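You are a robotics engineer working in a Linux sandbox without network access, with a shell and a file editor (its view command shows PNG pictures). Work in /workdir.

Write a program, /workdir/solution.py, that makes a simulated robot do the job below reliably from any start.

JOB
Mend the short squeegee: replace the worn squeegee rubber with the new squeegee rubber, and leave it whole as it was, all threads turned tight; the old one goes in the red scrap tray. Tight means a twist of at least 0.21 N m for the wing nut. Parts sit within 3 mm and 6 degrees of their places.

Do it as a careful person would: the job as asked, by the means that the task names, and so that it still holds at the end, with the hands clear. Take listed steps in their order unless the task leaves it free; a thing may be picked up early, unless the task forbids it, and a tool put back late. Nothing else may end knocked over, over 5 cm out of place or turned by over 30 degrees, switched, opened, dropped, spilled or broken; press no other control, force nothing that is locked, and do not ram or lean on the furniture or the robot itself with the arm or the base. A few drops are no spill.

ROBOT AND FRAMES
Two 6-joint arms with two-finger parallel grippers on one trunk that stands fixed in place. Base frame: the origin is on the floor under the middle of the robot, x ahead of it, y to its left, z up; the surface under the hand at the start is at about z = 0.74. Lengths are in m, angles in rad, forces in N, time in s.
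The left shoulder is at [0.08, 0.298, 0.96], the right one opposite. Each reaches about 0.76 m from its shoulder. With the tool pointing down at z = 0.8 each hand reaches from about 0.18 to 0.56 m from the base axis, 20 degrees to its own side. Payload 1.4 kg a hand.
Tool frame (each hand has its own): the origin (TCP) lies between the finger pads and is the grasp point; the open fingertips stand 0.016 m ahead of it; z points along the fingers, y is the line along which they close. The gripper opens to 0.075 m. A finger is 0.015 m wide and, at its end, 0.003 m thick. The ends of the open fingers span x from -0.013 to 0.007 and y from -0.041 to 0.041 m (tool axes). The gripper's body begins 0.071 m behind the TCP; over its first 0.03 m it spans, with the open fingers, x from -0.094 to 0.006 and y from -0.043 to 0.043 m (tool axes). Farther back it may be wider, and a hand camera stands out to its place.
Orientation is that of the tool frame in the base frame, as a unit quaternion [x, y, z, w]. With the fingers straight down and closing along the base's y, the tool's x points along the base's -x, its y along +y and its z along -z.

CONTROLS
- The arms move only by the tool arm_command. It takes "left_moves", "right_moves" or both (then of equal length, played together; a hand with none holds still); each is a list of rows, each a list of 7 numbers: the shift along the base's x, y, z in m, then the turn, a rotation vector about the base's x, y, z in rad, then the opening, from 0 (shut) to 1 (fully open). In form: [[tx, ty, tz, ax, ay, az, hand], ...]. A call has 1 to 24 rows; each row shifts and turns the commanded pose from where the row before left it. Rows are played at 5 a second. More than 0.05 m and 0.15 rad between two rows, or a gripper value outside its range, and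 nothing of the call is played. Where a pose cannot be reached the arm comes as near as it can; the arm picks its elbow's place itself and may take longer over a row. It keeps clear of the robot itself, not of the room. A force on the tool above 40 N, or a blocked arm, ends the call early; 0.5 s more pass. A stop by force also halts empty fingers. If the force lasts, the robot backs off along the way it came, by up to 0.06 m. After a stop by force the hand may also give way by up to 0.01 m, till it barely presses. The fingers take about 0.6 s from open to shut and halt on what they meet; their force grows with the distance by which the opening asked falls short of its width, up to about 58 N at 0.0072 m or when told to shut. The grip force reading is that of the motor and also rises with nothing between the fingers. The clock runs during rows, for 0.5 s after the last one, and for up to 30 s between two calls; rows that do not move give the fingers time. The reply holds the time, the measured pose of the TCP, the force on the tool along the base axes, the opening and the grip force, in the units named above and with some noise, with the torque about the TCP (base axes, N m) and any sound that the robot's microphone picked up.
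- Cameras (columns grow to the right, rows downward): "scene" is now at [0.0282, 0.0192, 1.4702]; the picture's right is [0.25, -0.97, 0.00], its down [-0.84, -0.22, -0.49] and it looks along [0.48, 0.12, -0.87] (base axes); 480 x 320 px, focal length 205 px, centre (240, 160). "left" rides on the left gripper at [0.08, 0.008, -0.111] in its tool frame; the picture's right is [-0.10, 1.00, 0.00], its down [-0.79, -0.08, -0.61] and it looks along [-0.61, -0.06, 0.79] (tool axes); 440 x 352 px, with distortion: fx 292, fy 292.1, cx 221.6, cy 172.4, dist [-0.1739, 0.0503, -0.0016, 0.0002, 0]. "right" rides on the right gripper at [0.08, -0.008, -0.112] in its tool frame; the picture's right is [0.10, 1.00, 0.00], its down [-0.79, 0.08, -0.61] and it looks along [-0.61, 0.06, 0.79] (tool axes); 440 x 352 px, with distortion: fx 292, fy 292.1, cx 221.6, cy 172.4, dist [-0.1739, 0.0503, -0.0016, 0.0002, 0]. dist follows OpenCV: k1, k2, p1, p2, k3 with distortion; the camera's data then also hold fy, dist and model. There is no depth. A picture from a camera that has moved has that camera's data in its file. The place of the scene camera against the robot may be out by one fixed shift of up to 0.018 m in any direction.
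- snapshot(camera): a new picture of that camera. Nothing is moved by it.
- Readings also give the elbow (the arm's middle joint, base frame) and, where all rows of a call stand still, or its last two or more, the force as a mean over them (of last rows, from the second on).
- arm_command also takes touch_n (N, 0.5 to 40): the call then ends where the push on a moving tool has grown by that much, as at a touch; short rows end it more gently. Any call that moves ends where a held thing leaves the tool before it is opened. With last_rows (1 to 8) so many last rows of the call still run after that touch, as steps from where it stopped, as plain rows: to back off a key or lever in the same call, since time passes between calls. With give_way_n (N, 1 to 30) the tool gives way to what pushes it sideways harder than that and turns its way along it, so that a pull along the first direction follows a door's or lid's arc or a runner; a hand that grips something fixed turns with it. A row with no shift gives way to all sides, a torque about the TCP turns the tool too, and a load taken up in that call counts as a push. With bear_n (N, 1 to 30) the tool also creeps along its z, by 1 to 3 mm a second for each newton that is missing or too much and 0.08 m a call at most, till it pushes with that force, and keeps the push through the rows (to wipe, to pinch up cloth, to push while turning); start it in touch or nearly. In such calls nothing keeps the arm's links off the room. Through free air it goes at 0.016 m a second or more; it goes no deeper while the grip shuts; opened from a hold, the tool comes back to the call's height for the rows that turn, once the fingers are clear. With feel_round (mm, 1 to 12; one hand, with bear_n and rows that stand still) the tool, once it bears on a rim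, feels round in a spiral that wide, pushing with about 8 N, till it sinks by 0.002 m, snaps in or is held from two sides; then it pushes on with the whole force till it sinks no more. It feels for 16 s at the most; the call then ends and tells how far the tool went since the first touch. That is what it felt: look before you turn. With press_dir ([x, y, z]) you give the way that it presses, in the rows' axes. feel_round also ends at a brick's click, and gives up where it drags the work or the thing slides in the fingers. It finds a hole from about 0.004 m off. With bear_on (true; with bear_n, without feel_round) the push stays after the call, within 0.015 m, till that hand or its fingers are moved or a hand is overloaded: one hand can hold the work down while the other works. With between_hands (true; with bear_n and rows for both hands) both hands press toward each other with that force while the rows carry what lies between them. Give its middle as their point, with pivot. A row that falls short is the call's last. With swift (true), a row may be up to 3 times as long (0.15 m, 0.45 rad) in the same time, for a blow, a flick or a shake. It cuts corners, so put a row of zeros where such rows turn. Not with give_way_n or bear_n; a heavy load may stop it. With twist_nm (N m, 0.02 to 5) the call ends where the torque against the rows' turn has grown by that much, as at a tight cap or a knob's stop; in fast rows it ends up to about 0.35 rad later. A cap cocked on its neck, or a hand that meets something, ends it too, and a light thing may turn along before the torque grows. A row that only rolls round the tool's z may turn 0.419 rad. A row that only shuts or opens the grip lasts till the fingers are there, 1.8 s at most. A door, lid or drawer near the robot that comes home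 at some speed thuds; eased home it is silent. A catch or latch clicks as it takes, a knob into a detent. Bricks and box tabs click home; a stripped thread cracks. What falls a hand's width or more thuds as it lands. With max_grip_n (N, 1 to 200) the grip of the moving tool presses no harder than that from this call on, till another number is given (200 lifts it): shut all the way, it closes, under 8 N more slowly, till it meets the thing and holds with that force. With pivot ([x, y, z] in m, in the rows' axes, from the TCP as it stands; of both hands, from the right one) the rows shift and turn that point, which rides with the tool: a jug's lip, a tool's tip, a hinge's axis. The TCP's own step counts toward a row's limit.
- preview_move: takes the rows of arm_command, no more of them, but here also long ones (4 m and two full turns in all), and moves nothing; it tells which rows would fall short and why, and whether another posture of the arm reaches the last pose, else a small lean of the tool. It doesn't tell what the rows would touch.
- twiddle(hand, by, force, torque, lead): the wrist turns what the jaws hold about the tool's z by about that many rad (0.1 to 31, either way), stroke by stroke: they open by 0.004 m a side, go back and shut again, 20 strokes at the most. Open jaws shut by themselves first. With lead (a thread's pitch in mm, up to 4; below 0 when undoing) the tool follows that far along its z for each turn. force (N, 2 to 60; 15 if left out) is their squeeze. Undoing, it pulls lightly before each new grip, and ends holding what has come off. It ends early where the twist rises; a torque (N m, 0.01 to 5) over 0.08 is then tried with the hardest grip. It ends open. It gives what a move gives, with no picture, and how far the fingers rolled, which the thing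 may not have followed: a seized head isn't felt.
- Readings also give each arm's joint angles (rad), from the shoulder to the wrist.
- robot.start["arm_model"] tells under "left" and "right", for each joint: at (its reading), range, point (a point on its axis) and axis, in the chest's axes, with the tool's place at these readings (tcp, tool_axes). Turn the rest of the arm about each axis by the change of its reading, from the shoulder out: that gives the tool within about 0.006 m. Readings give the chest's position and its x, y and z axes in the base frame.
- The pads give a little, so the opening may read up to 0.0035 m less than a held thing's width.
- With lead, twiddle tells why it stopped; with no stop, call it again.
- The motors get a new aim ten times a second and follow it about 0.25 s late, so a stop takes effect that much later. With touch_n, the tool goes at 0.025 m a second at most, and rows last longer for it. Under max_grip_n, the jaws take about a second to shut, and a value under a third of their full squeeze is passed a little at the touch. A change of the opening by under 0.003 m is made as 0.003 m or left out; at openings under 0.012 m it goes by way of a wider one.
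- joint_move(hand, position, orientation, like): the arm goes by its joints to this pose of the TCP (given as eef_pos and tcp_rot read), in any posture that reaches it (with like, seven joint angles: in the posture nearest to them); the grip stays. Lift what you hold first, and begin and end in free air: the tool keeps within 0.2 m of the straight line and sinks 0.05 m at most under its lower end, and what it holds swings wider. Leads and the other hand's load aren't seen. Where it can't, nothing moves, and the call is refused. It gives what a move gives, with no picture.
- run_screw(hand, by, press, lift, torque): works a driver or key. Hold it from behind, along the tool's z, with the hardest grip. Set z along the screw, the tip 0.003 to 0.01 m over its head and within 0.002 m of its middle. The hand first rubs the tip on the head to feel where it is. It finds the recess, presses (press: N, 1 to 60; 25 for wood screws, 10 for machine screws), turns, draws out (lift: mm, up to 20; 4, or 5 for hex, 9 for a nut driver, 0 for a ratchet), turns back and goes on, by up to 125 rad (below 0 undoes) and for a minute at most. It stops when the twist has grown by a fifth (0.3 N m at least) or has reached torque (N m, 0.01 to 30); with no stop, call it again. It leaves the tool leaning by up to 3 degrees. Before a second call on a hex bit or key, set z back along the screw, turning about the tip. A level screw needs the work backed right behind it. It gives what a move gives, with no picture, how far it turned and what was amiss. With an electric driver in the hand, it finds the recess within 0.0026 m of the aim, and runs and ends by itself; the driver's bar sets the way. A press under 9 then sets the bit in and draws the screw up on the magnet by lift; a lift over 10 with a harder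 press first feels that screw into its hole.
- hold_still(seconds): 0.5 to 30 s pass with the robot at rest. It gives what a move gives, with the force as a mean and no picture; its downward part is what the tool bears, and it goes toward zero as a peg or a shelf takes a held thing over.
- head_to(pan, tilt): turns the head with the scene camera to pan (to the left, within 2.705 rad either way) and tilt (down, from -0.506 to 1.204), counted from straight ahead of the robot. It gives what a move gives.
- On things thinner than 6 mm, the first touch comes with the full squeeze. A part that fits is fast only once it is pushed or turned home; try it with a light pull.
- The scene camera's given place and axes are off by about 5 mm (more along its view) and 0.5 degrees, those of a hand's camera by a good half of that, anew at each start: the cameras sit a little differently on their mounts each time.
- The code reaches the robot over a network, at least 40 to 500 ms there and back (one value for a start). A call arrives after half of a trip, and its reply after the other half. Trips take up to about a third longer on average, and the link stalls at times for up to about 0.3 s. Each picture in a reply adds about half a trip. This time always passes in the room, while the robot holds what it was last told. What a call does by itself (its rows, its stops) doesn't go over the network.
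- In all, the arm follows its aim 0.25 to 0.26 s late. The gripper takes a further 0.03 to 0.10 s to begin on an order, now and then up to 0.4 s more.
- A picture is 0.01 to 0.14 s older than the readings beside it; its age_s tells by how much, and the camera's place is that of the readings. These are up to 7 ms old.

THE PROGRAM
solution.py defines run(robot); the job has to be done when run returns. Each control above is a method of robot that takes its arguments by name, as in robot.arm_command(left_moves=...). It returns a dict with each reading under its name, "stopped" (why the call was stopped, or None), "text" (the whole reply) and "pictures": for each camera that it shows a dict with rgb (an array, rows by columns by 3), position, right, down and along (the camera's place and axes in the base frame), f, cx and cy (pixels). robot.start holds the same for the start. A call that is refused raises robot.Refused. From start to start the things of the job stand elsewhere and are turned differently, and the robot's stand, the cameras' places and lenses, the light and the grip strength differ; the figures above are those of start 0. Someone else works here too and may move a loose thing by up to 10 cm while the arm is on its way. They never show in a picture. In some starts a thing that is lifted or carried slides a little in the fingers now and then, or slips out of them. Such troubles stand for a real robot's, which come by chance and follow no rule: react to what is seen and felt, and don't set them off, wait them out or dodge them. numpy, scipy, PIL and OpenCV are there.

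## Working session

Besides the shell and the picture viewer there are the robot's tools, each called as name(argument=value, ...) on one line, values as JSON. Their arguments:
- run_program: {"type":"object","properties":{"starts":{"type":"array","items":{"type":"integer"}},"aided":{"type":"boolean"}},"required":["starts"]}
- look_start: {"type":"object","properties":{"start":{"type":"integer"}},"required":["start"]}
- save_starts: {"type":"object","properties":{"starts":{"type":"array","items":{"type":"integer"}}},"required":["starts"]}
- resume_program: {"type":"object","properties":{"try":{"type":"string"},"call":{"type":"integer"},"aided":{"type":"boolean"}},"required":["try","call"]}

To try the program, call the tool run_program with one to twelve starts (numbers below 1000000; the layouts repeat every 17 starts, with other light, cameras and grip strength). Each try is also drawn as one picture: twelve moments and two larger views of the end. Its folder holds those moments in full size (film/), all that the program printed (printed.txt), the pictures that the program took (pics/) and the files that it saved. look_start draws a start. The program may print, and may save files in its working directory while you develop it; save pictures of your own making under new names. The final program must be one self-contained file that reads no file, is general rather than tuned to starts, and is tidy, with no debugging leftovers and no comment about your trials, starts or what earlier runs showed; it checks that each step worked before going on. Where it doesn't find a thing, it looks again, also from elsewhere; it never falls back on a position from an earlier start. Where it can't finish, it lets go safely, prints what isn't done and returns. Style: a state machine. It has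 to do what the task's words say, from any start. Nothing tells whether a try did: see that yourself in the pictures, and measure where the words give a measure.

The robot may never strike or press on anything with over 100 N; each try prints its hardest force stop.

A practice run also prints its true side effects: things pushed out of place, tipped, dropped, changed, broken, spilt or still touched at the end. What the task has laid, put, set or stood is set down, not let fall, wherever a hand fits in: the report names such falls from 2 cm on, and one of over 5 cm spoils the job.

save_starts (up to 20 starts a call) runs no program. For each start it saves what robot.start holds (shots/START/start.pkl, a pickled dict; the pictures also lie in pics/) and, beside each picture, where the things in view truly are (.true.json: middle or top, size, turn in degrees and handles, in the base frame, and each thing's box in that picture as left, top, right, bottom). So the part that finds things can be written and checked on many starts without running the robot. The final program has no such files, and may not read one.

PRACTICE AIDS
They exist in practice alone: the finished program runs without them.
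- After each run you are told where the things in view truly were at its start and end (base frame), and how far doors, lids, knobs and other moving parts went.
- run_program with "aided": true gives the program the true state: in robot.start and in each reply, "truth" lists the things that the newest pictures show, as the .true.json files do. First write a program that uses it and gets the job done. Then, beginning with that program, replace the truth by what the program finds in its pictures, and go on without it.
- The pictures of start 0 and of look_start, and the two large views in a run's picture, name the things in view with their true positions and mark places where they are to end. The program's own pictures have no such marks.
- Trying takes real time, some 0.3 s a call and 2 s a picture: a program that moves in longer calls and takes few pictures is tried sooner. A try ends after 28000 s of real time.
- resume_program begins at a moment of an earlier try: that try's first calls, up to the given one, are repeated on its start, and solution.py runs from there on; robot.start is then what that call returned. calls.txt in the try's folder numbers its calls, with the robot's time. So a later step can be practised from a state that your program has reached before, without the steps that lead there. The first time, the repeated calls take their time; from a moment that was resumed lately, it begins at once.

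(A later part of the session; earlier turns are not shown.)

```bash
cd /workdir; ls runs/070_start90/pics | grep png | tr '\n' ' ' | head -c 5000; echo; head -5 runs/070_start90/calls.txt | cut -c1-200; wc -l runs/070_start90/calls.txt; cat mont.py
```

```text
000_left.png 000_right.png 000_scene.png 001_scene.png 003_right.png 006_right.png 008_right.png 011_right.png 013_right.png 016_right.png 018_right.png 022_right.png 027_left.png 029_left.png 032_left.png 034_left.png 037_left.png 039_left.png 041_left.png 044_left.png 050_right.png 055_right.png 058_right.png 1001_right.png 1003_right.png 1005_right.png 1007_right.png 1009_right.png 1011_right.png 1013_right.png 1015_right.png 1017_right.png 1020_right.png 1023_right.png 1025_right.png 1027_right.png 1030_right.png 1032_right.png 1034_right.png 1036_right.png 1038_right.png 1040_right.png 1042_right.png 1044_right.png 1046_right.png 1048_right.png 1050_right.png 1052_right.png 1054_right.png 1056_right.png 1058_right.png 1060_right.png 1062_right.png 1064_right.png 1066_right.png 1068_right.png 1070_right.png 1072_right.png 1074_right.png 1076_right.png 1078_right.png 185_right.png 190_right.png 193_right.png 195_right.png 197_right.png 199_right.png 201_right.png 208_right.png 218_right.png 222_right.png 226_right.png 230_right.png 346_right.png 351_right.png 354_right.png 356_right.png 358_right.png 360_right.png 362_right.png 368_right.png 377_right.png 381_right.png 383_right.png 385_right.png 387_right.png 389_right.png 398_right.png 406_right.png 410_right.png 412_right.png 414_right.png 416_right.png 418_right.png 427_right.png 430_right.png 433_right.png 441_right.png 445_left.png 447_left.png 451_left.png 453_left.png 455_left.png 457_left.png 466_left.png 471_left.png 473_left.png 475_left.png 477_left.png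 488_left.png 494_left.png 500_left.png 506_left.png 513_left.png 520_left.png 526_left.png 532_left.png 535_left.png 539_right.png 541_right.png 544_right.png 547_right.png 549_right.png 551_right.png 561_right.png 566_right.png 568_right.png 570_right.png 572_right.png 581_right.png 583_right.png 585_right.png 588_right.png 597_right.png 600_right.png 603_right.png 605_right.png 608_right.png 610_right.png 612_right.png 614_right.png 626_right.png 628_right.png 630_right.png 632_right.png 638_right.png 645_right.png 649_right.png 652_right.png 721_right.png 725_right.png 728_right.png 771_right.png 775_right.png 778_right.png 781_right.png 784_right.png 787_right.png 789_right.png 791_right.png 793_right.png 795_right.png 798_left.png 800_left.png 802_left.png 805_right.png 807_right.png 809_right.png 812_left.png 815_right.png 817_right.png 819_right.png 821_right.png 824_right.png 826_right.png 828_right.png 830_right.png 833_left.png 835_left.png 837_left.png 840_right.png 842_right.png 844_right.png 847_left.png 850_right.png 852_right.png 854_right.png 856_right.png 858_right.png 860_right.png 862_right.png 864_right.png 868_left.png 870_left.png 872_left.png 875_right.png 877_right.png 879_right.png 882_left.png 885_right.png 887_right.png 889_right.png 891_right.png 893_right.png 895_right.png 897_right.png 899_right.png 902_left.png 904_left.png 906_left.png 909_right.png 912_right.png 915_right.png 918_right.png 920_right.png 922_right.png 924_right.png 926_right.png 928_right.png 930_right.png 932_right.png 934_right.png 936_right.png 938_right.png 940_right.png 942_right.png 944_right.png 946_right.png 948_right.png 950_right.png 952_right.png 954_right.png 956_right.png 958_right.png 960_right.png 962_right.png 964_right.png 966_right.png 969_right.png 971_right.png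 973_right.png 975_right.png 977_right.png 979_right.png 981_right.png 983_right.png 985_right.png 987_right.png 989_right.png 991_right.png 993_right.png 995_right.png 997_right.png 999_right.png 
1 0.1 s snapshot
2 2.1 s arm_command
3 2.2 s snapshot
4 5.2 s arm_command
5 5.3 s snapshot
1016 runs/070_start90/calls.txt
import sys
from PIL import Image, ImageDraw
def mont(files,out,cols=3,sc=1.5,crop=None):
    ims=[Image.open(f).convert('RGB') for f in files]
    if crop: ims=[i.crop(crop) for i in ims]
    w=int(max(i.width for i in ims)*sc); h=int(max(i.height for i in ims)*sc)
    rows=(len(ims)+cols-1)//cols
    W=Image.new('RGB',(w*cols,h*rows))
    for k,(i,f) in enumerate(zip(ims,files)):
        i=i.resize((int(i.width*sc),int(i.height*sc)),Image.BICUBIC)
        ImageDraw.Draw(i).text((3,3),f.split('/')[-1],fill=(255,0,255))
        W.paste(i,(w*(k%cols),h*(k//cols)))
    W.save(out)
if __name__=='__main__':
    out=sys.argv[1]; cols=int(sys.argv[2]); sc=float(sys.argv[3]); fs=sys.argv[4:]; crop=None
    if fs[0].startswith('crop='): crop=tuple(int(x) for x in fs[0][5:].split(',')); fs=fs[1:]
    mont(fs,out,cols,sc,crop)
```

```bash
cd /workdir; P=runs/070_start90/pics; python mont.py my/m90a.png 4 0.85 $P/201_right.png $P/208_right.png $P/218_right.png $P/222_right.png $P/368_right.png $P/377_right.png $P/398_right.png $P/406_right.png $P/539_right.png $P/544_right.png $P/597_right.png $P/603_right.png $P/605_right.png $P/775_right.png $P/778_right.png $P/784_right.png
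```

```text
(no output)
```

View /workdir/my/m90a.png

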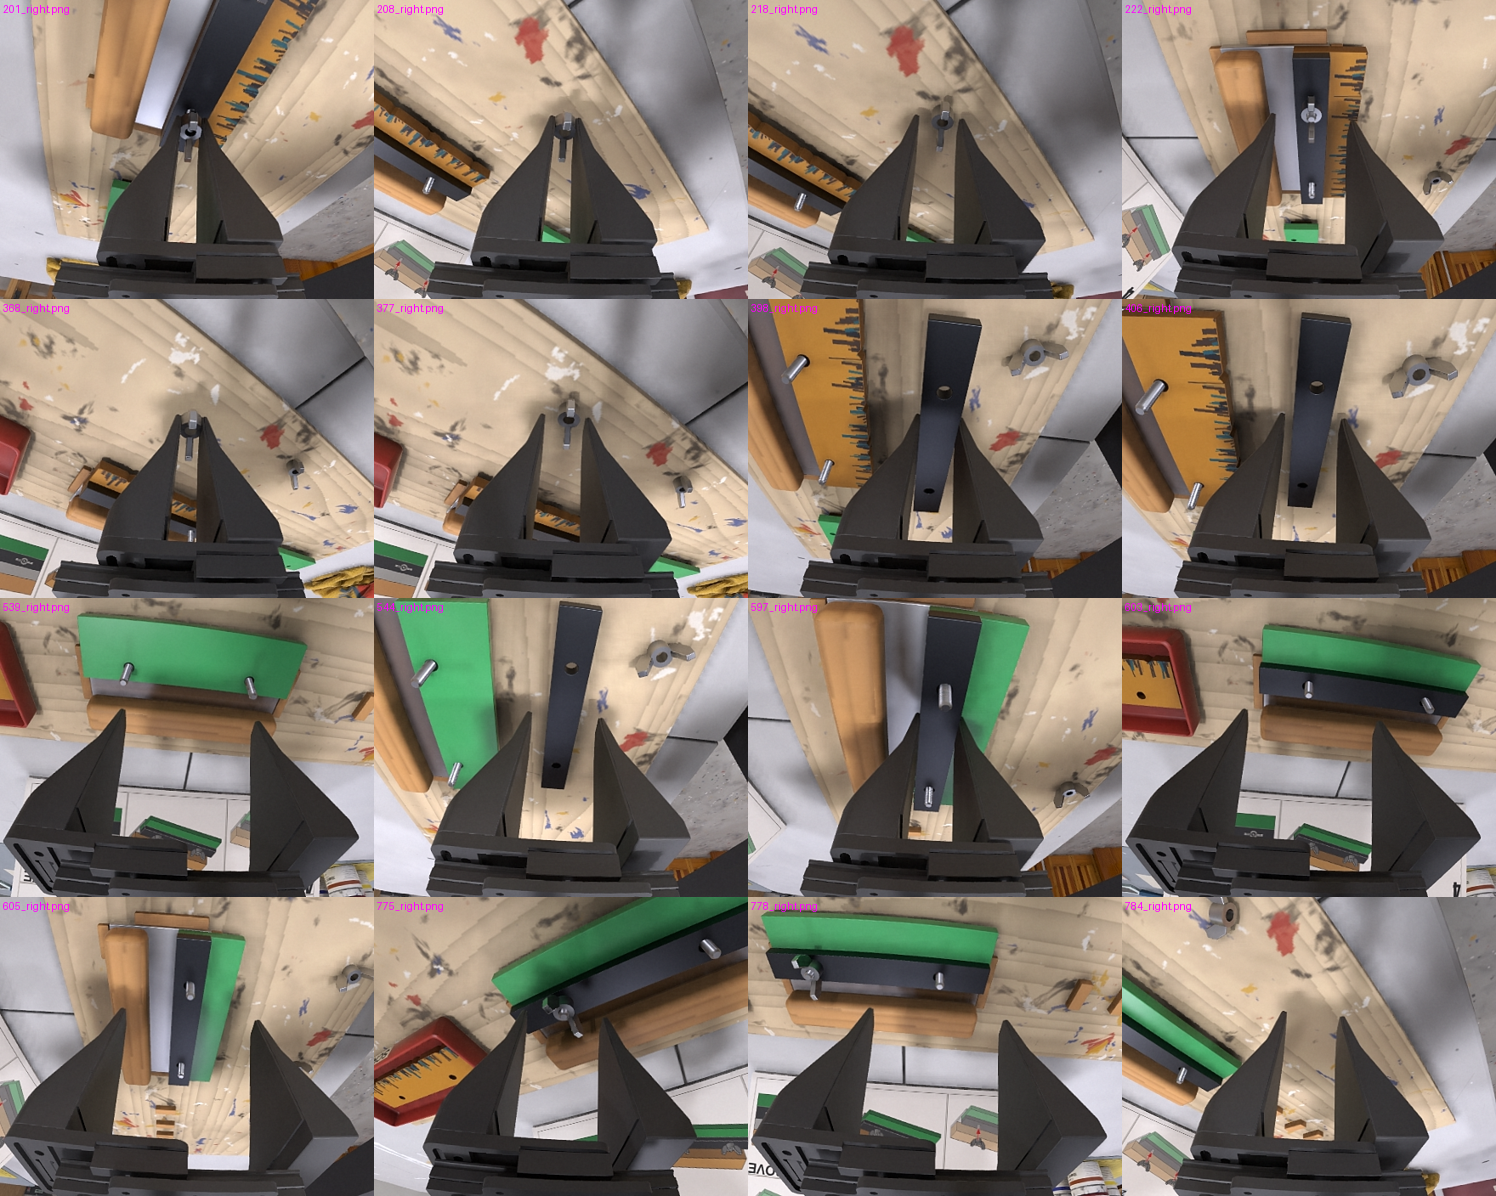

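```bash
cd /workdir; P=runs/070_start90/pics; python mont.py my/m90b.png 4 0.85 $P/600_right.png $P/608_right.png $P/610_right.png $P/614_right.png $P/626_right.png $P/632_right.png $P/638_right.png $P/645_right.png $P/649_right.png $P/652_right.png $P/721_right.png $P/725_right.png $P/728_right.png $P/771_right.png $P/781_right.png $P/787_right.png; sed -n 560,640p runs/070_start90/calls.txt | tr '\n' ';'
```

```text
560 819.8 s snapshot;561 821.0 s arm_command;562 821.1 s snapshot;563 822.8 s arm_command;564 824.2 s arm_command;565 825.6 s arm_command;566 827.0 s arm_command;567 828.5 s arm_command;568 829.9 s arm_command;569 831.3 s arm_command;570 833.9 s arm_command;571 835.0 s arm_command;572 836.4 s arm_command;573 836.5 s snapshot;574 837.9 s arm_command;575 838.0 s snapshot;576 839.4 s arm_command;577 839.5 s snapshot;578 840.9 s arm_command;579 841.0 s snapshot;580 842.5 s arm_command;581 843.8 s arm_command;582 845.0 s arm_command;583 846.2 s arm_command;584 847.4 s arm_command;585 847.5 s snapshot;586 848.7 s arm_command;587 850.5 s arm_command;588 851.4 s arm_command;589 852.4 s arm_command;590 853.4 s arm_command;591 855.0 s arm_command;592 855.1 s snapshot;593 857.9 s arm_command;594 859.7 s arm_command;595 861.5 s arm_command;596 861.6 s snapshot;597 863.3 s arm_command;598 864.7 s arm_command;599 864.8 s snapshot;600 866.4 s arm_command;601 867.6 s arm_command;602 870.0 s arm_command;603 870.8 s arm_command;604 872.9 s arm_command;605 873.7 s arm_command;606 874.7 s arm_command;607 878.5 s arm_command;608 879.7 s arm_command;609 882.2 s arm_command;610 883.0 s arm_command;611 886.8 s arm_command;612 887.6 s arm_command;613 888.7 s arm_command;614 892.5 s arm_command;615 895.0 s arm_command;616 895.8 s arm_command;617 899.7 s arm_command;618 900.5 s arm_command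;619 901.5 s arm_command;620 905.3 s arm_command;621 907.8 s arm_command;622 908.6 s arm_command;623 912.4 s arm_command;624 913.2 s arm_command;625 914.2 s arm_command;626 917.9 s arm_command;627 919.1 s arm_command;628 921.7 s arm_command;629 922.7 s arm_command;630 926.6 s arm_command;631 927.4 s arm_command;632 928.4 s arm_command;633 931.8 s arm_command;634 934.6 s arm_command;635 935.5 s arm_command;636 939.3 s arm_command;637 940.1 s arm_command;638 941.3 s arm_command;639 944.8 s arm_command;640 947.4 s arm_command;
```

View /workdir/my/m90b.png

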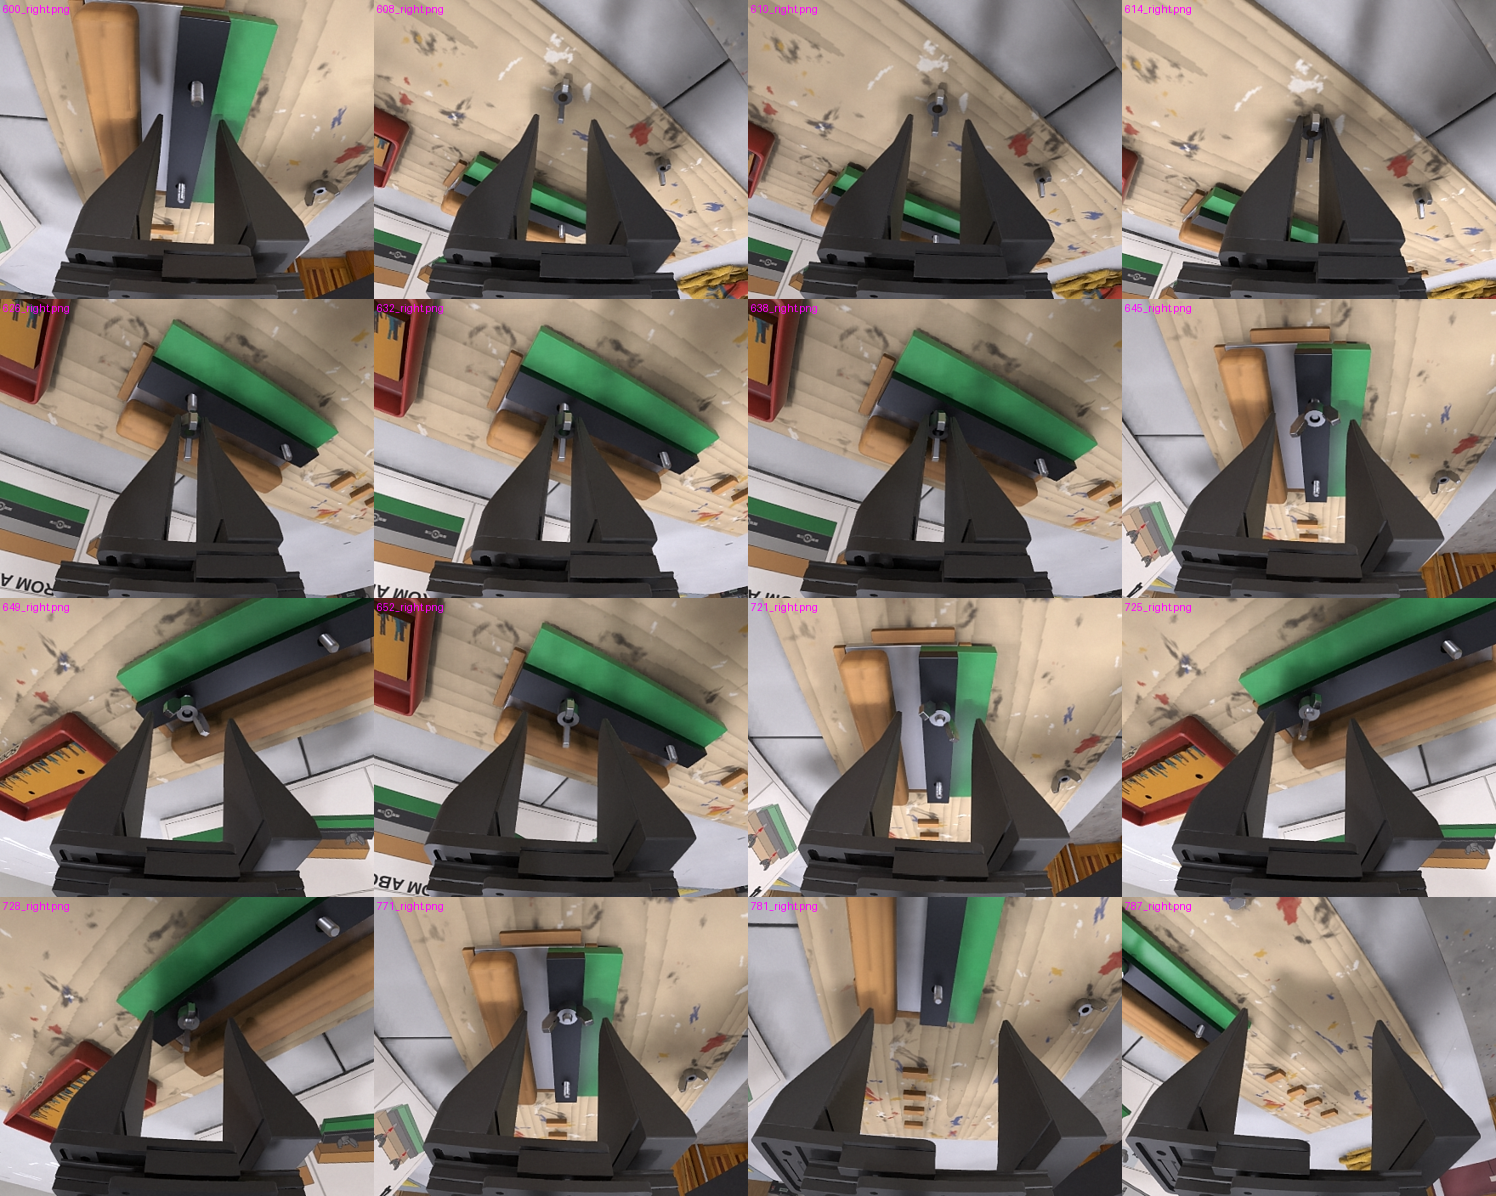

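```bash
cd /workdir; cat src/a_base.py src/d_arm.py
```

```text
"""Mends the short squeegee.

The wing nuts and the clamp bar come off and are set aside, the worn rubber goes into the scrap tray, the new one
goes onto the studs, and bar and nuts go back on; the nuts are turned until they hold the twist.

The arms' readings are too rough for this, so the grain of the work board is mapped first. Every later picture
from a hand's camera is placed on that map, which tells where the fingers and the parts truly are.
"""
from collections import Counter
from contextlib import suppress

import cv2
import numpy as np
from scipy.spatial.transform import Rotation

DEG = np.pi / 180

# The work frame has its origin on the board between the two studs, x toward the handle, y along the bar, z up.
# BOARD_TOP is its height in the base frame; the other places are given in it. Lengths are in m.
BOARD_TOP = 0.749
BOARD_FRONT, BOARD_BACK, BOARD_END = -0.165, 0.105, 0.36
BENCH_TOP = -0.009
INNER_ROW, OUTER_ROW = -0.08, -0.13

# The parts' shapes; *_HALF are half sizes.
HOLDER_BOX = (np.array([-0.036, -0.092, 0.0]), np.array([0.068, 0.092, 0.036]))
PLATE_TOP, HANDLE_X = 0.006, 0.047
STUD_Y, STUD_TOP = 0.045, 0.036
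RUBBER_HALF, RUBBER_HOLE_X = np.array([0.0225, 0.08, 0.0045]), 0.0115
RUBBER_TOP = PLATE_TOP + 2 * RUBBER_HALF[2]
BAR_HALF = np.array([0.011, 0.08, 0.004])
BAR_TOP = RUBBER_TOP + 2 * BAR_HALF[2]
TRAY_HALF, TRAY_FLOOR = np.array([0.045, 0.1, 0.012]), 0.004
HUB_TOP, WING_PEAK, WING_END = 0.009, (0.0112, 0.0187), (0.0152, 0.0177)

# The threads. TIGHT (N m) leaves a margin over the 0.21 asked for, since the wrist's friction blurs the reading.
PITCH, THREAD_START = 0.001, 0.029
THREAD_CLEARED = THREAD_START + 0.0012
TIGHT = 0.42
NUT_STIFFNESS, WRIST_STIFFNESS = 0.65, 9.7

# The hands. TIP is how far the fingertips stand ahead of the TCP; forces are in N.
TIP = 0.016
FULL_OPEN, SWING_OPEN = 0.075, 0.043
LIGHT_GRIP, FULL_GRIP, HARD_PUSH = 22, 200, 12
LEAN = 10 * DEG
GRIP_HEIGHT, CARRY_HEIGHT, BEAR_DOWN = 0.003, 0.047, 0.008
TRIM_LIMIT = np.repeat([0.012, 0.08], 3)

# A gripper keeps off the trunk while these balls (tool x, tool z from the fingertips, radius) stay clear of the
# corner TRUNK_EDGE (base x and z). Nuts are not set down nearer to the robot than NEAREST_PLACE (base x).
GRIPPER_BALLS = np.array([(0.137, -0.16, 0.031), (-0.039, -0.116, 0.139), (-0.011, -0.037, 0.105)])
TRUNK_EDGE, NEAREST_PLACE, SHOULDER_ROOM = (0.1, 0.857), 0.26, 0.105


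class Trouble(Exception):
    """A step did not work."""


class OutOfReach(Trouble):
    """An arm fell short of a pose."""


# ---------------------------------------------------------------- geometry

def turn(w):
    return cv2.Rodrigues(np.asarray(w, float))[0]


def turn_of(R):
    return Rotation.from_matrix(R).as_rotvec()


def frame(p=(0, 0, 0), R=np.eye(3)):
    T = np.eye(4)
    T[:3, :3], T[:3, 3] = R, p
    return T


def twist(x):
    return frame(x[:3], turn(x[3:6]))


def flat_frame(x, y, z, yaw):
    return frame((x, y, z), turn((0, 0, yaw)))


def inv(T):
    return frame(-T[:3, :3].T @ T[:3, 3], T[:3, :3].T)


def apply(T, P):
    return np.asarray(P) @ T[:3, :3].T + T[:3, 3]


def gap(A, B):
    """Shift and turn, in the outer axes, that lead from pose B to pose A."""
    return np.r_[A[:3, 3] - B[:3, 3], turn_of(A[:3, :3] @ B[:3, :3].T)]


def nudged(T, d):
    return frame(T[:3, 3] + d[:3], turn(d[3:6]) @ T[:3, :3])


def yaw_of(T):
    return np.arctan2(-T[0, 1], T[1, 1])


def wrap(angle, period=2 * np.pi):
    return (angle + period / 2) % period - period / 2


def tool_frame(pose):
    """A pose is (x, y, z, yaw, lean): the point between the fingertips, and the lean toward the camera."""
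    R = turn((0, 0, pose[3])) @ turn((0, -pose[4], 0)) @ np.diag([-1.0, 1.0, -1.0])
    return frame(pose[:3], R)


def pose_of(T, near):
    """The pose of a tool frame, with its yaw taken close to near."""
    yaw = near + wrap(yaw_of(T) - near)
    return np.r_[T[:3, 3], yaw, np.arctan2(T[:2, 2] @ (np.cos(yaw), np.sin(yaw)), -T[2, 2])]


def tilt_of(T):
    return np.arccos(np.clip(T[2, 2], -1, 1))


def level(T):
    return flat_frame(*T[:3, 3], yaw_of(T))


def apart(A, B):
    """How far two frames are from each other, their turn counted at the distance of a stud."""
    return np.linalg.norm(gap(A, B) * np.repeat([1, STUD_Y], 3))


def unit(v):
    return v / np.linalg.norm(v, axis=-1, keepdims=True)


def disk(r):
    return cv2.getStructuringElement(cv2.MORPH_ELLIPSE, (2 * r + 1, 2 * r + 1))


def ramp(x, lo, hi):
    return np.clip((x - lo) / (hi - lo), 0, 1).astype(np.float32)


def sample(image, uv):
    return cv2.remap(image, uv.astype(np.float32), None, cv2.INTER_LINEAR, borderMode=cv2.BORDER_REPLICATE)


# ---------------------------------------------------------------- the arms

class Chain:
    """The joints of one arm; its tool frames lie between the fingertips."""

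    def __init__(self, model, chest):
        self.used = [i for i, axis in enumerate(model["axis"]) if np.linalg.norm(axis) > 0.5]
        self.at = np.array(model["at"])[self.used]
        self.range = np.array(model["range"])[self.used]
        self.points = apply(chest, np.array(model["point"])[self.used])
        self.axes = unit(np.array(model["axis"], float)[self.used]) @ chest[:3, :3].T
        axes = Rotation.from_matrix(np.array(model["tool_axes"]).T).as_matrix()
        self.tool = chest @ frame(model["tcp"], axes) @ frame((0, 0, TIP))

    def forward(self, q):
        T, axes, points = np.eye(4), [], []
        for axis, point, angle in zip(self.axes, self.points, q - self.at):
            axes.append(T[:3, :3] @ axis)
            points.append(apply(T, point))
            R = turn(axis * angle)
            T = T @ frame(point - R @ point, R)
        T = T @ self.tool
        return T, np.c_[np.cross(axes, T[:3, 3] - points), axes].T

    def inverse(self, T, q):
        """The joint angles for T, from the guess q, and whether they reach it."""
        for _ in range(40):
            now, J = self.forward(q)
            e = gap(T, now)
            if abs(e).max() < 2e-5:
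                return q, True
            step = np.linalg.solve(J.T @ J + 2e-6 * np.eye(6), J.T @ e)
            q = q + step * min(1.0, 0.4 / abs(step).max())
            q[2] = max(q[2], 0.05)
        return q, False


class Hand:
    """One arm. It learns from its pictures how its true poses differ from its readings."""
    # Joint offsets, sag of three joints, the work frame's place, the tool's seat against its camera.
    SPREAD = np.r_[[0.04] * 6, [0.04] * 3, [0.02] * 3, 0.004, 0.004, 0.06, [0.0008] * 3, [0.005] * 3]

    def __init__(self, robot, side):
        self.robot, self.side = robot, side
        self.sign = 1 if side == "left" else -1
        start = robot.start
        self.chain = Chain(start["arm_model"][side], frame(start["chest position"], np.array(start["chest axes"]).T))
        self.note(start)
        self.aim, self.opening = self.read, self.width
        self.mount = inv(self.read) @ View(start["pictures"][side]).read
        self.load = None
        self.parked = self.stopped = False
        self.pose = np.zeros(5)
        self.forget()

    def forget(self):
        """Begins with the plain readings."""
        self.work = frame((0, 0, -BOARD_TOP))
        self.camera_shift = np.eye(4)
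        self.errors, self.unread = np.zeros(len(self.SPREAD)), np.zeros(6)
        self.sights, self.tone = [], None
        self.take_pose()

    def note(self, reply):
        def value(name):
            return reply[f"{self.side}_{name}"]

        self.reply = reply
        self.read = frame(value("eef_pos"), Rotation.from_quat(value("tcp_rot")).as_matrix()) @ frame((0, 0, TIP))
        self.q = np.array(value("joint angles"))[self.chain.used]
        self.width = value("width")
        self.force = np.array(reply.get(f"{self.side}_mean force", value("ft_force")))
        self.moment = np.array(value("moment"))

    # -- readings and true poses

    def bend(self, J):
        return self.errors[:6] + np.r_[0, self.errors[6:9] * J[2, 1:4], 0, 0]

    def model(self, read, q):
        """The true pose at a reading, and its derivative by the errors."""
        plain, J = self.chain.forward(q)
        bent, K = self.chain.forward(q + self.bend(J))
        outer = twist(self.errors[9:15]) @ self.work
        T = outer @ bent @ inv(plain) @ read @ twist(self.errors[15:])
        K = np.kron(np.eye(2), outer[:3, :3]) @ K
        lever = np.eye(6)
        lever[:3, 3:] = np.cross(T[:3, 3], np.eye(3))
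        return T, np.c_[K, K[:, 1:4] * J[2, 1:4], lever, np.kron(np.eye(2), T[:3, :3])]

    def reading_for(self, T, q):
        """The reading at which the tool truly is at T, its joint angles, and whether the arm gets there."""
        bent = inv(twist(self.errors[9:15]) @ self.work) @ T @ inv(twist(self.errors[15:]))
        q, reached = self.chain.inverse(bent, q)
        now, J = self.chain.forward(q)
        q = q - self.bend(J)
        return self.chain.forward(q)[0] @ inv(now) @ bent, q, reached

    def believed(self):
        return self.model(self.read, self.q)[0]

    def where(self):
        """The tool's true pose: the readings, and what the last picture showed beyond them."""
        return nudged(self.believed(), self.unread)

    def bears(self):
        """Whether the tool presses down by more than the joints' friction shows."""
        return self.force[2] > 4.5

    def spans(self, part):
        """Whether the fingers are as far apart as the part is wide."""
        return -0.0035 < self.width - part.width < 0.0015

    def twisting(self):
        """The torque with which the wrist strives to turn clockwise, its own friction included."""
        return (self.moment[2] - gap(self.aim, self.read)[5] * WRIST_STIFFNESS) / 2

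    def learn(self, rounds=2):
        noise = np.repeat([0.001, 0.003], 3)
        for _ in range(rounds):
            A, g = np.diag(self.SPREAD ** -2.0), -self.errors / self.SPREAD ** 2
            for k, (view, q) in enumerate(self.sights):
                T, J = self.model(view.read @ inv(self.mount), q)
                e = gap(self.tool_in(view), T) / noise
                J = J / noise[:, None]
                weight = 1 / (1 + e @ e / 30) if k < len(self.sights) - 1 and len(self.sights) > 8 else 1.0
                A, g = A + weight * J.T @ J, g + weight * J.T @ e
            self.errors = self.errors + np.linalg.solve(A, g)

    def tool_in(self, view):
        return view.T @ inv(self.mount) @ self.camera_shift

    def picture(self):
        """A picture, with the camera's pose as the readings suggest it."""
        view = View(self.robot.snapshot(camera=self.side)["pictures"][self.side])
        view.T = self.model(view.read @ inv(self.mount), self.q)[0] @ inv(self.camera_shift) @ self.mount
        view.tone = self.tone
        return view

    def calibrate_camera(self, views):
        """Finds where the fingertips are before the camera: they alone stay dark in all pictures. Tells whether it did."""
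        view, image = views[-1], np.percentile([darkness(v) for v in views], 30, axis=0).astype(np.float32)
        saved, outline = view.T, finger_outline(self.width)
        view.T = self.mount
        steps, guesses = np.stack(np.meshgrid(*[np.arange(-24, 25)] * 2), -1).reshape(-1, 1, 2), []
        for depth in np.arange(-0.02, 0.0201, 0.002):
            uv, normal = outline_pixels(view, frame(self.mount[:3, 2] * depth), outline)
            contrast = sample(image, uv + steps - 2 * normal) - sample(image, uv + steps + 2 * normal)
            scores = np.clip(contrast, -30, 30).sum(1)
            aside = steps[np.argmax(scores), 0] / view.f * (inv(self.mount)[2, 3] + depth)
            guesses.append((scores.max(), frame(self.mount[:3, :3] @ np.r_[aside, depth])))
        guess = max(guesses, key=lambda g: g[0])[1]
        x, share = fit_outline([(view, image, lambda T: outline, None)], lambda y: guess @ twist(y),
                               np.repeat([0.004, 0.004], 3), (5, 3, 2, 2))
        view.T = saved
        if share > 0.75:
            self.camera_shift = guess @ twist(x)
        return share > 0.75

    # -- reach

    def shoulder(self):
        return apply(self.work, self.chain.points[0] + (0, 0, 0.04))

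    def bearing(self, point):
        """The direction from the shoulder to a point; the wrist turns equally far to both sides of it."""
        return np.arctan2(*(point[:2] - self.shoulder()[:2])[::-1])

    def cant(self, pose):
        """The small turn toward the shoulder that keeps the elbow bent at the edge of the arm's reach."""
        arm = apply(tool_frame(pose), (-0.044, 0, -0.25)) - self.shoulder()
        return unit(np.cross(arm, (0, 0, 1))) * np.clip((np.linalg.norm(arm) - 0.522) / 0.25, 0, 0.1)

    def frame_of(self, pose):
        return nudged(tool_frame(pose), np.r_[0, 0, 0, self.cant(pose)])

    def guess_joints(self, pose):
        bearing = self.bearing(pose)
        return np.array([-self.sign * (bearing - yaw_of(self.work)), 0.7, 1.3, 1.1, np.pi / 2, self.sign * (pose[3] - bearing)])

    def clearance(self, pose):
        """How far the gripper stays from the robot's trunk, and its camera from the shoulder."""
        x, z, radius = GRIPPER_BALLS.T
        balls = apply(inv(self.work) @ tool_frame(pose), np.c_[x, 0 * x, z])
        camera = apply(tool_frame(pose), self.mount[:3, 3])
        trunk = np.linalg.norm(np.maximum(balls[:, ::2] - TRUNK_EDGE, 0), axis=1) - radius
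        return min(trunk.min(), np.linalg.norm(camera - self.shoulder()) - SHOULDER_ROOM)

    def margin(self, pose):
        """How far the joints stay from their limits, the elbow from straight and the gripper from the trunk.

        Below zero, the pose is out of reach."""
        _, q, reached = self.reading_for(self.frame_of(pose), self.guess_joints(pose))
        spare = np.minimum(q - self.chain.range[:, 0], self.chain.range[:, 1] - q) - 0.05
        bend = (spare[2] - 0.1) / 4 - np.linalg.norm(self.cant(pose))
        return min(spare.min(), bend, 3 * self.clearance(pose) + 0.045) if reached else -1.0

    # -- moving

    def take_pose(self):
        """Goes on from where the tool is."""
        self.pose = np.r_[pose_of(self.where(), self.sign * (self.q[5] - self.q[0]) + yaw_of(self.work))[:4], self.pose[4]]
        self.trim = gap(self.model(self.aim, self.q)[0], self.frame_of(self.pose))

    def send(self, rows, **options):
        """Plays rows. Returns why they ended early, or None."""
        for k in range(0, len(rows), 24):
            self.note(self.robot.arm_command(**{f"{self.side}_moves": np.asarray(rows[k:k + 24]).tolist()}, **options))
            why = self.reply["stopped"] or ("out of reach" if "out of reach" in self.reply["text"] else None)
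            if why == "out of reach" and not np.asarray(rows)[:, :6].any():
                # A wrist that lags while only the jaws move is left as it stands.
                self.aim = frame(self.aim[:3, 3], self.read[:3, :3])
            elif why:
                self.come_to_rest()
                self.stopped = True
                return why
        return None

    def come_to_rest(self):
        """Takes the reading at rest for the commanded pose, which a stop leaves unknown."""
        self.note(self.robot.hold_still(seconds=0.5))
        self.aim, self.stopped = self.read, False
        self.take_pose()

    def rows_to(self, pose, trim, pace, spin):
        """The rows that lead to pose. They are rounded as the robot rounds them, so that aim stays its commanded pose."""
        delta, q, rows, back = pose - self.pose, self.q, [], frame((0, 0, -TIP))
        n = int(np.ceil(max(np.linalg.norm(delta[:3]) / pace, np.linalg.norm(delta[3:]) / spin, 1)))
        last = self.aim @ back
        lag = gap(self.reading_for(nudged(self.frame_of(self.pose), self.trim), q)[0] @ back, last)
        for s in np.arange(1, n + 1) / n:
            aim, q, _ = self.reading_for(nudged(self.frame_of(self.pose + s * delta), self.trim + s * (trim - self.trim)), q)
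            step = gap(nudged(aim @ back, -lag * (1 - s)), last)
            parts = int(np.ceil(max(np.linalg.norm(step[:3]) / 0.049, np.linalg.norm(step[3:]) / max(0.148, spin * 1.04), 1)))
            step = np.r_[(step[:3] / parts).round(4), (step[3:] / parts).round(3)]
            rows += [np.r_[step, min(1.0, self.opening / FULL_OPEN)]] * parts
            last = nudged(last, step * parts)
        self.pose, self.trim, self.aim = pose, trim, last @ inv(back)
        return rows

    def move(self, *poses, trim=None, pace=0.035, spin=0.14, rest=0, **options):
        """Goes through the poses in straight lines. Returns why it ended early, or None."""
        rows = []
        for pose in poses:
            rows += self.rows_to(np.array(pose, float), self.trim if trim is None else trim, pace, spin)
        rows += [np.r_[np.zeros(6), rows[-1][6]]] * rest
        if spin > 0.15:
            options["swift"] = True
        return self.send(rows, **options)

    def miss(self):
        return gap(self.frame_of(self.pose), self.where())

    def correct(self, pose, gain=(0.7, 0.7, 0.8)):
        """Goes on to pose, making up for most of what the tool now misses."""
        trim = self.trim + self.miss() * np.r_[gain, 0.6, 0.6, 0.6]
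        return self.move(pose, trim=np.clip(trim, -TRIM_LIMIT, TRIM_LIMIT), pace=0.004, rest=2)

    def jaws(self, opening, **options):
        self.opening = opening
        return self.send([np.r_[np.zeros(6), min(1.0, opening / FULL_OPEN)]], **options)

    def shifted(self, x=0.0, y=0.0, z=0.0, yaw=0.0):
        return self.pose + (x, y, z, yaw, 0)
```

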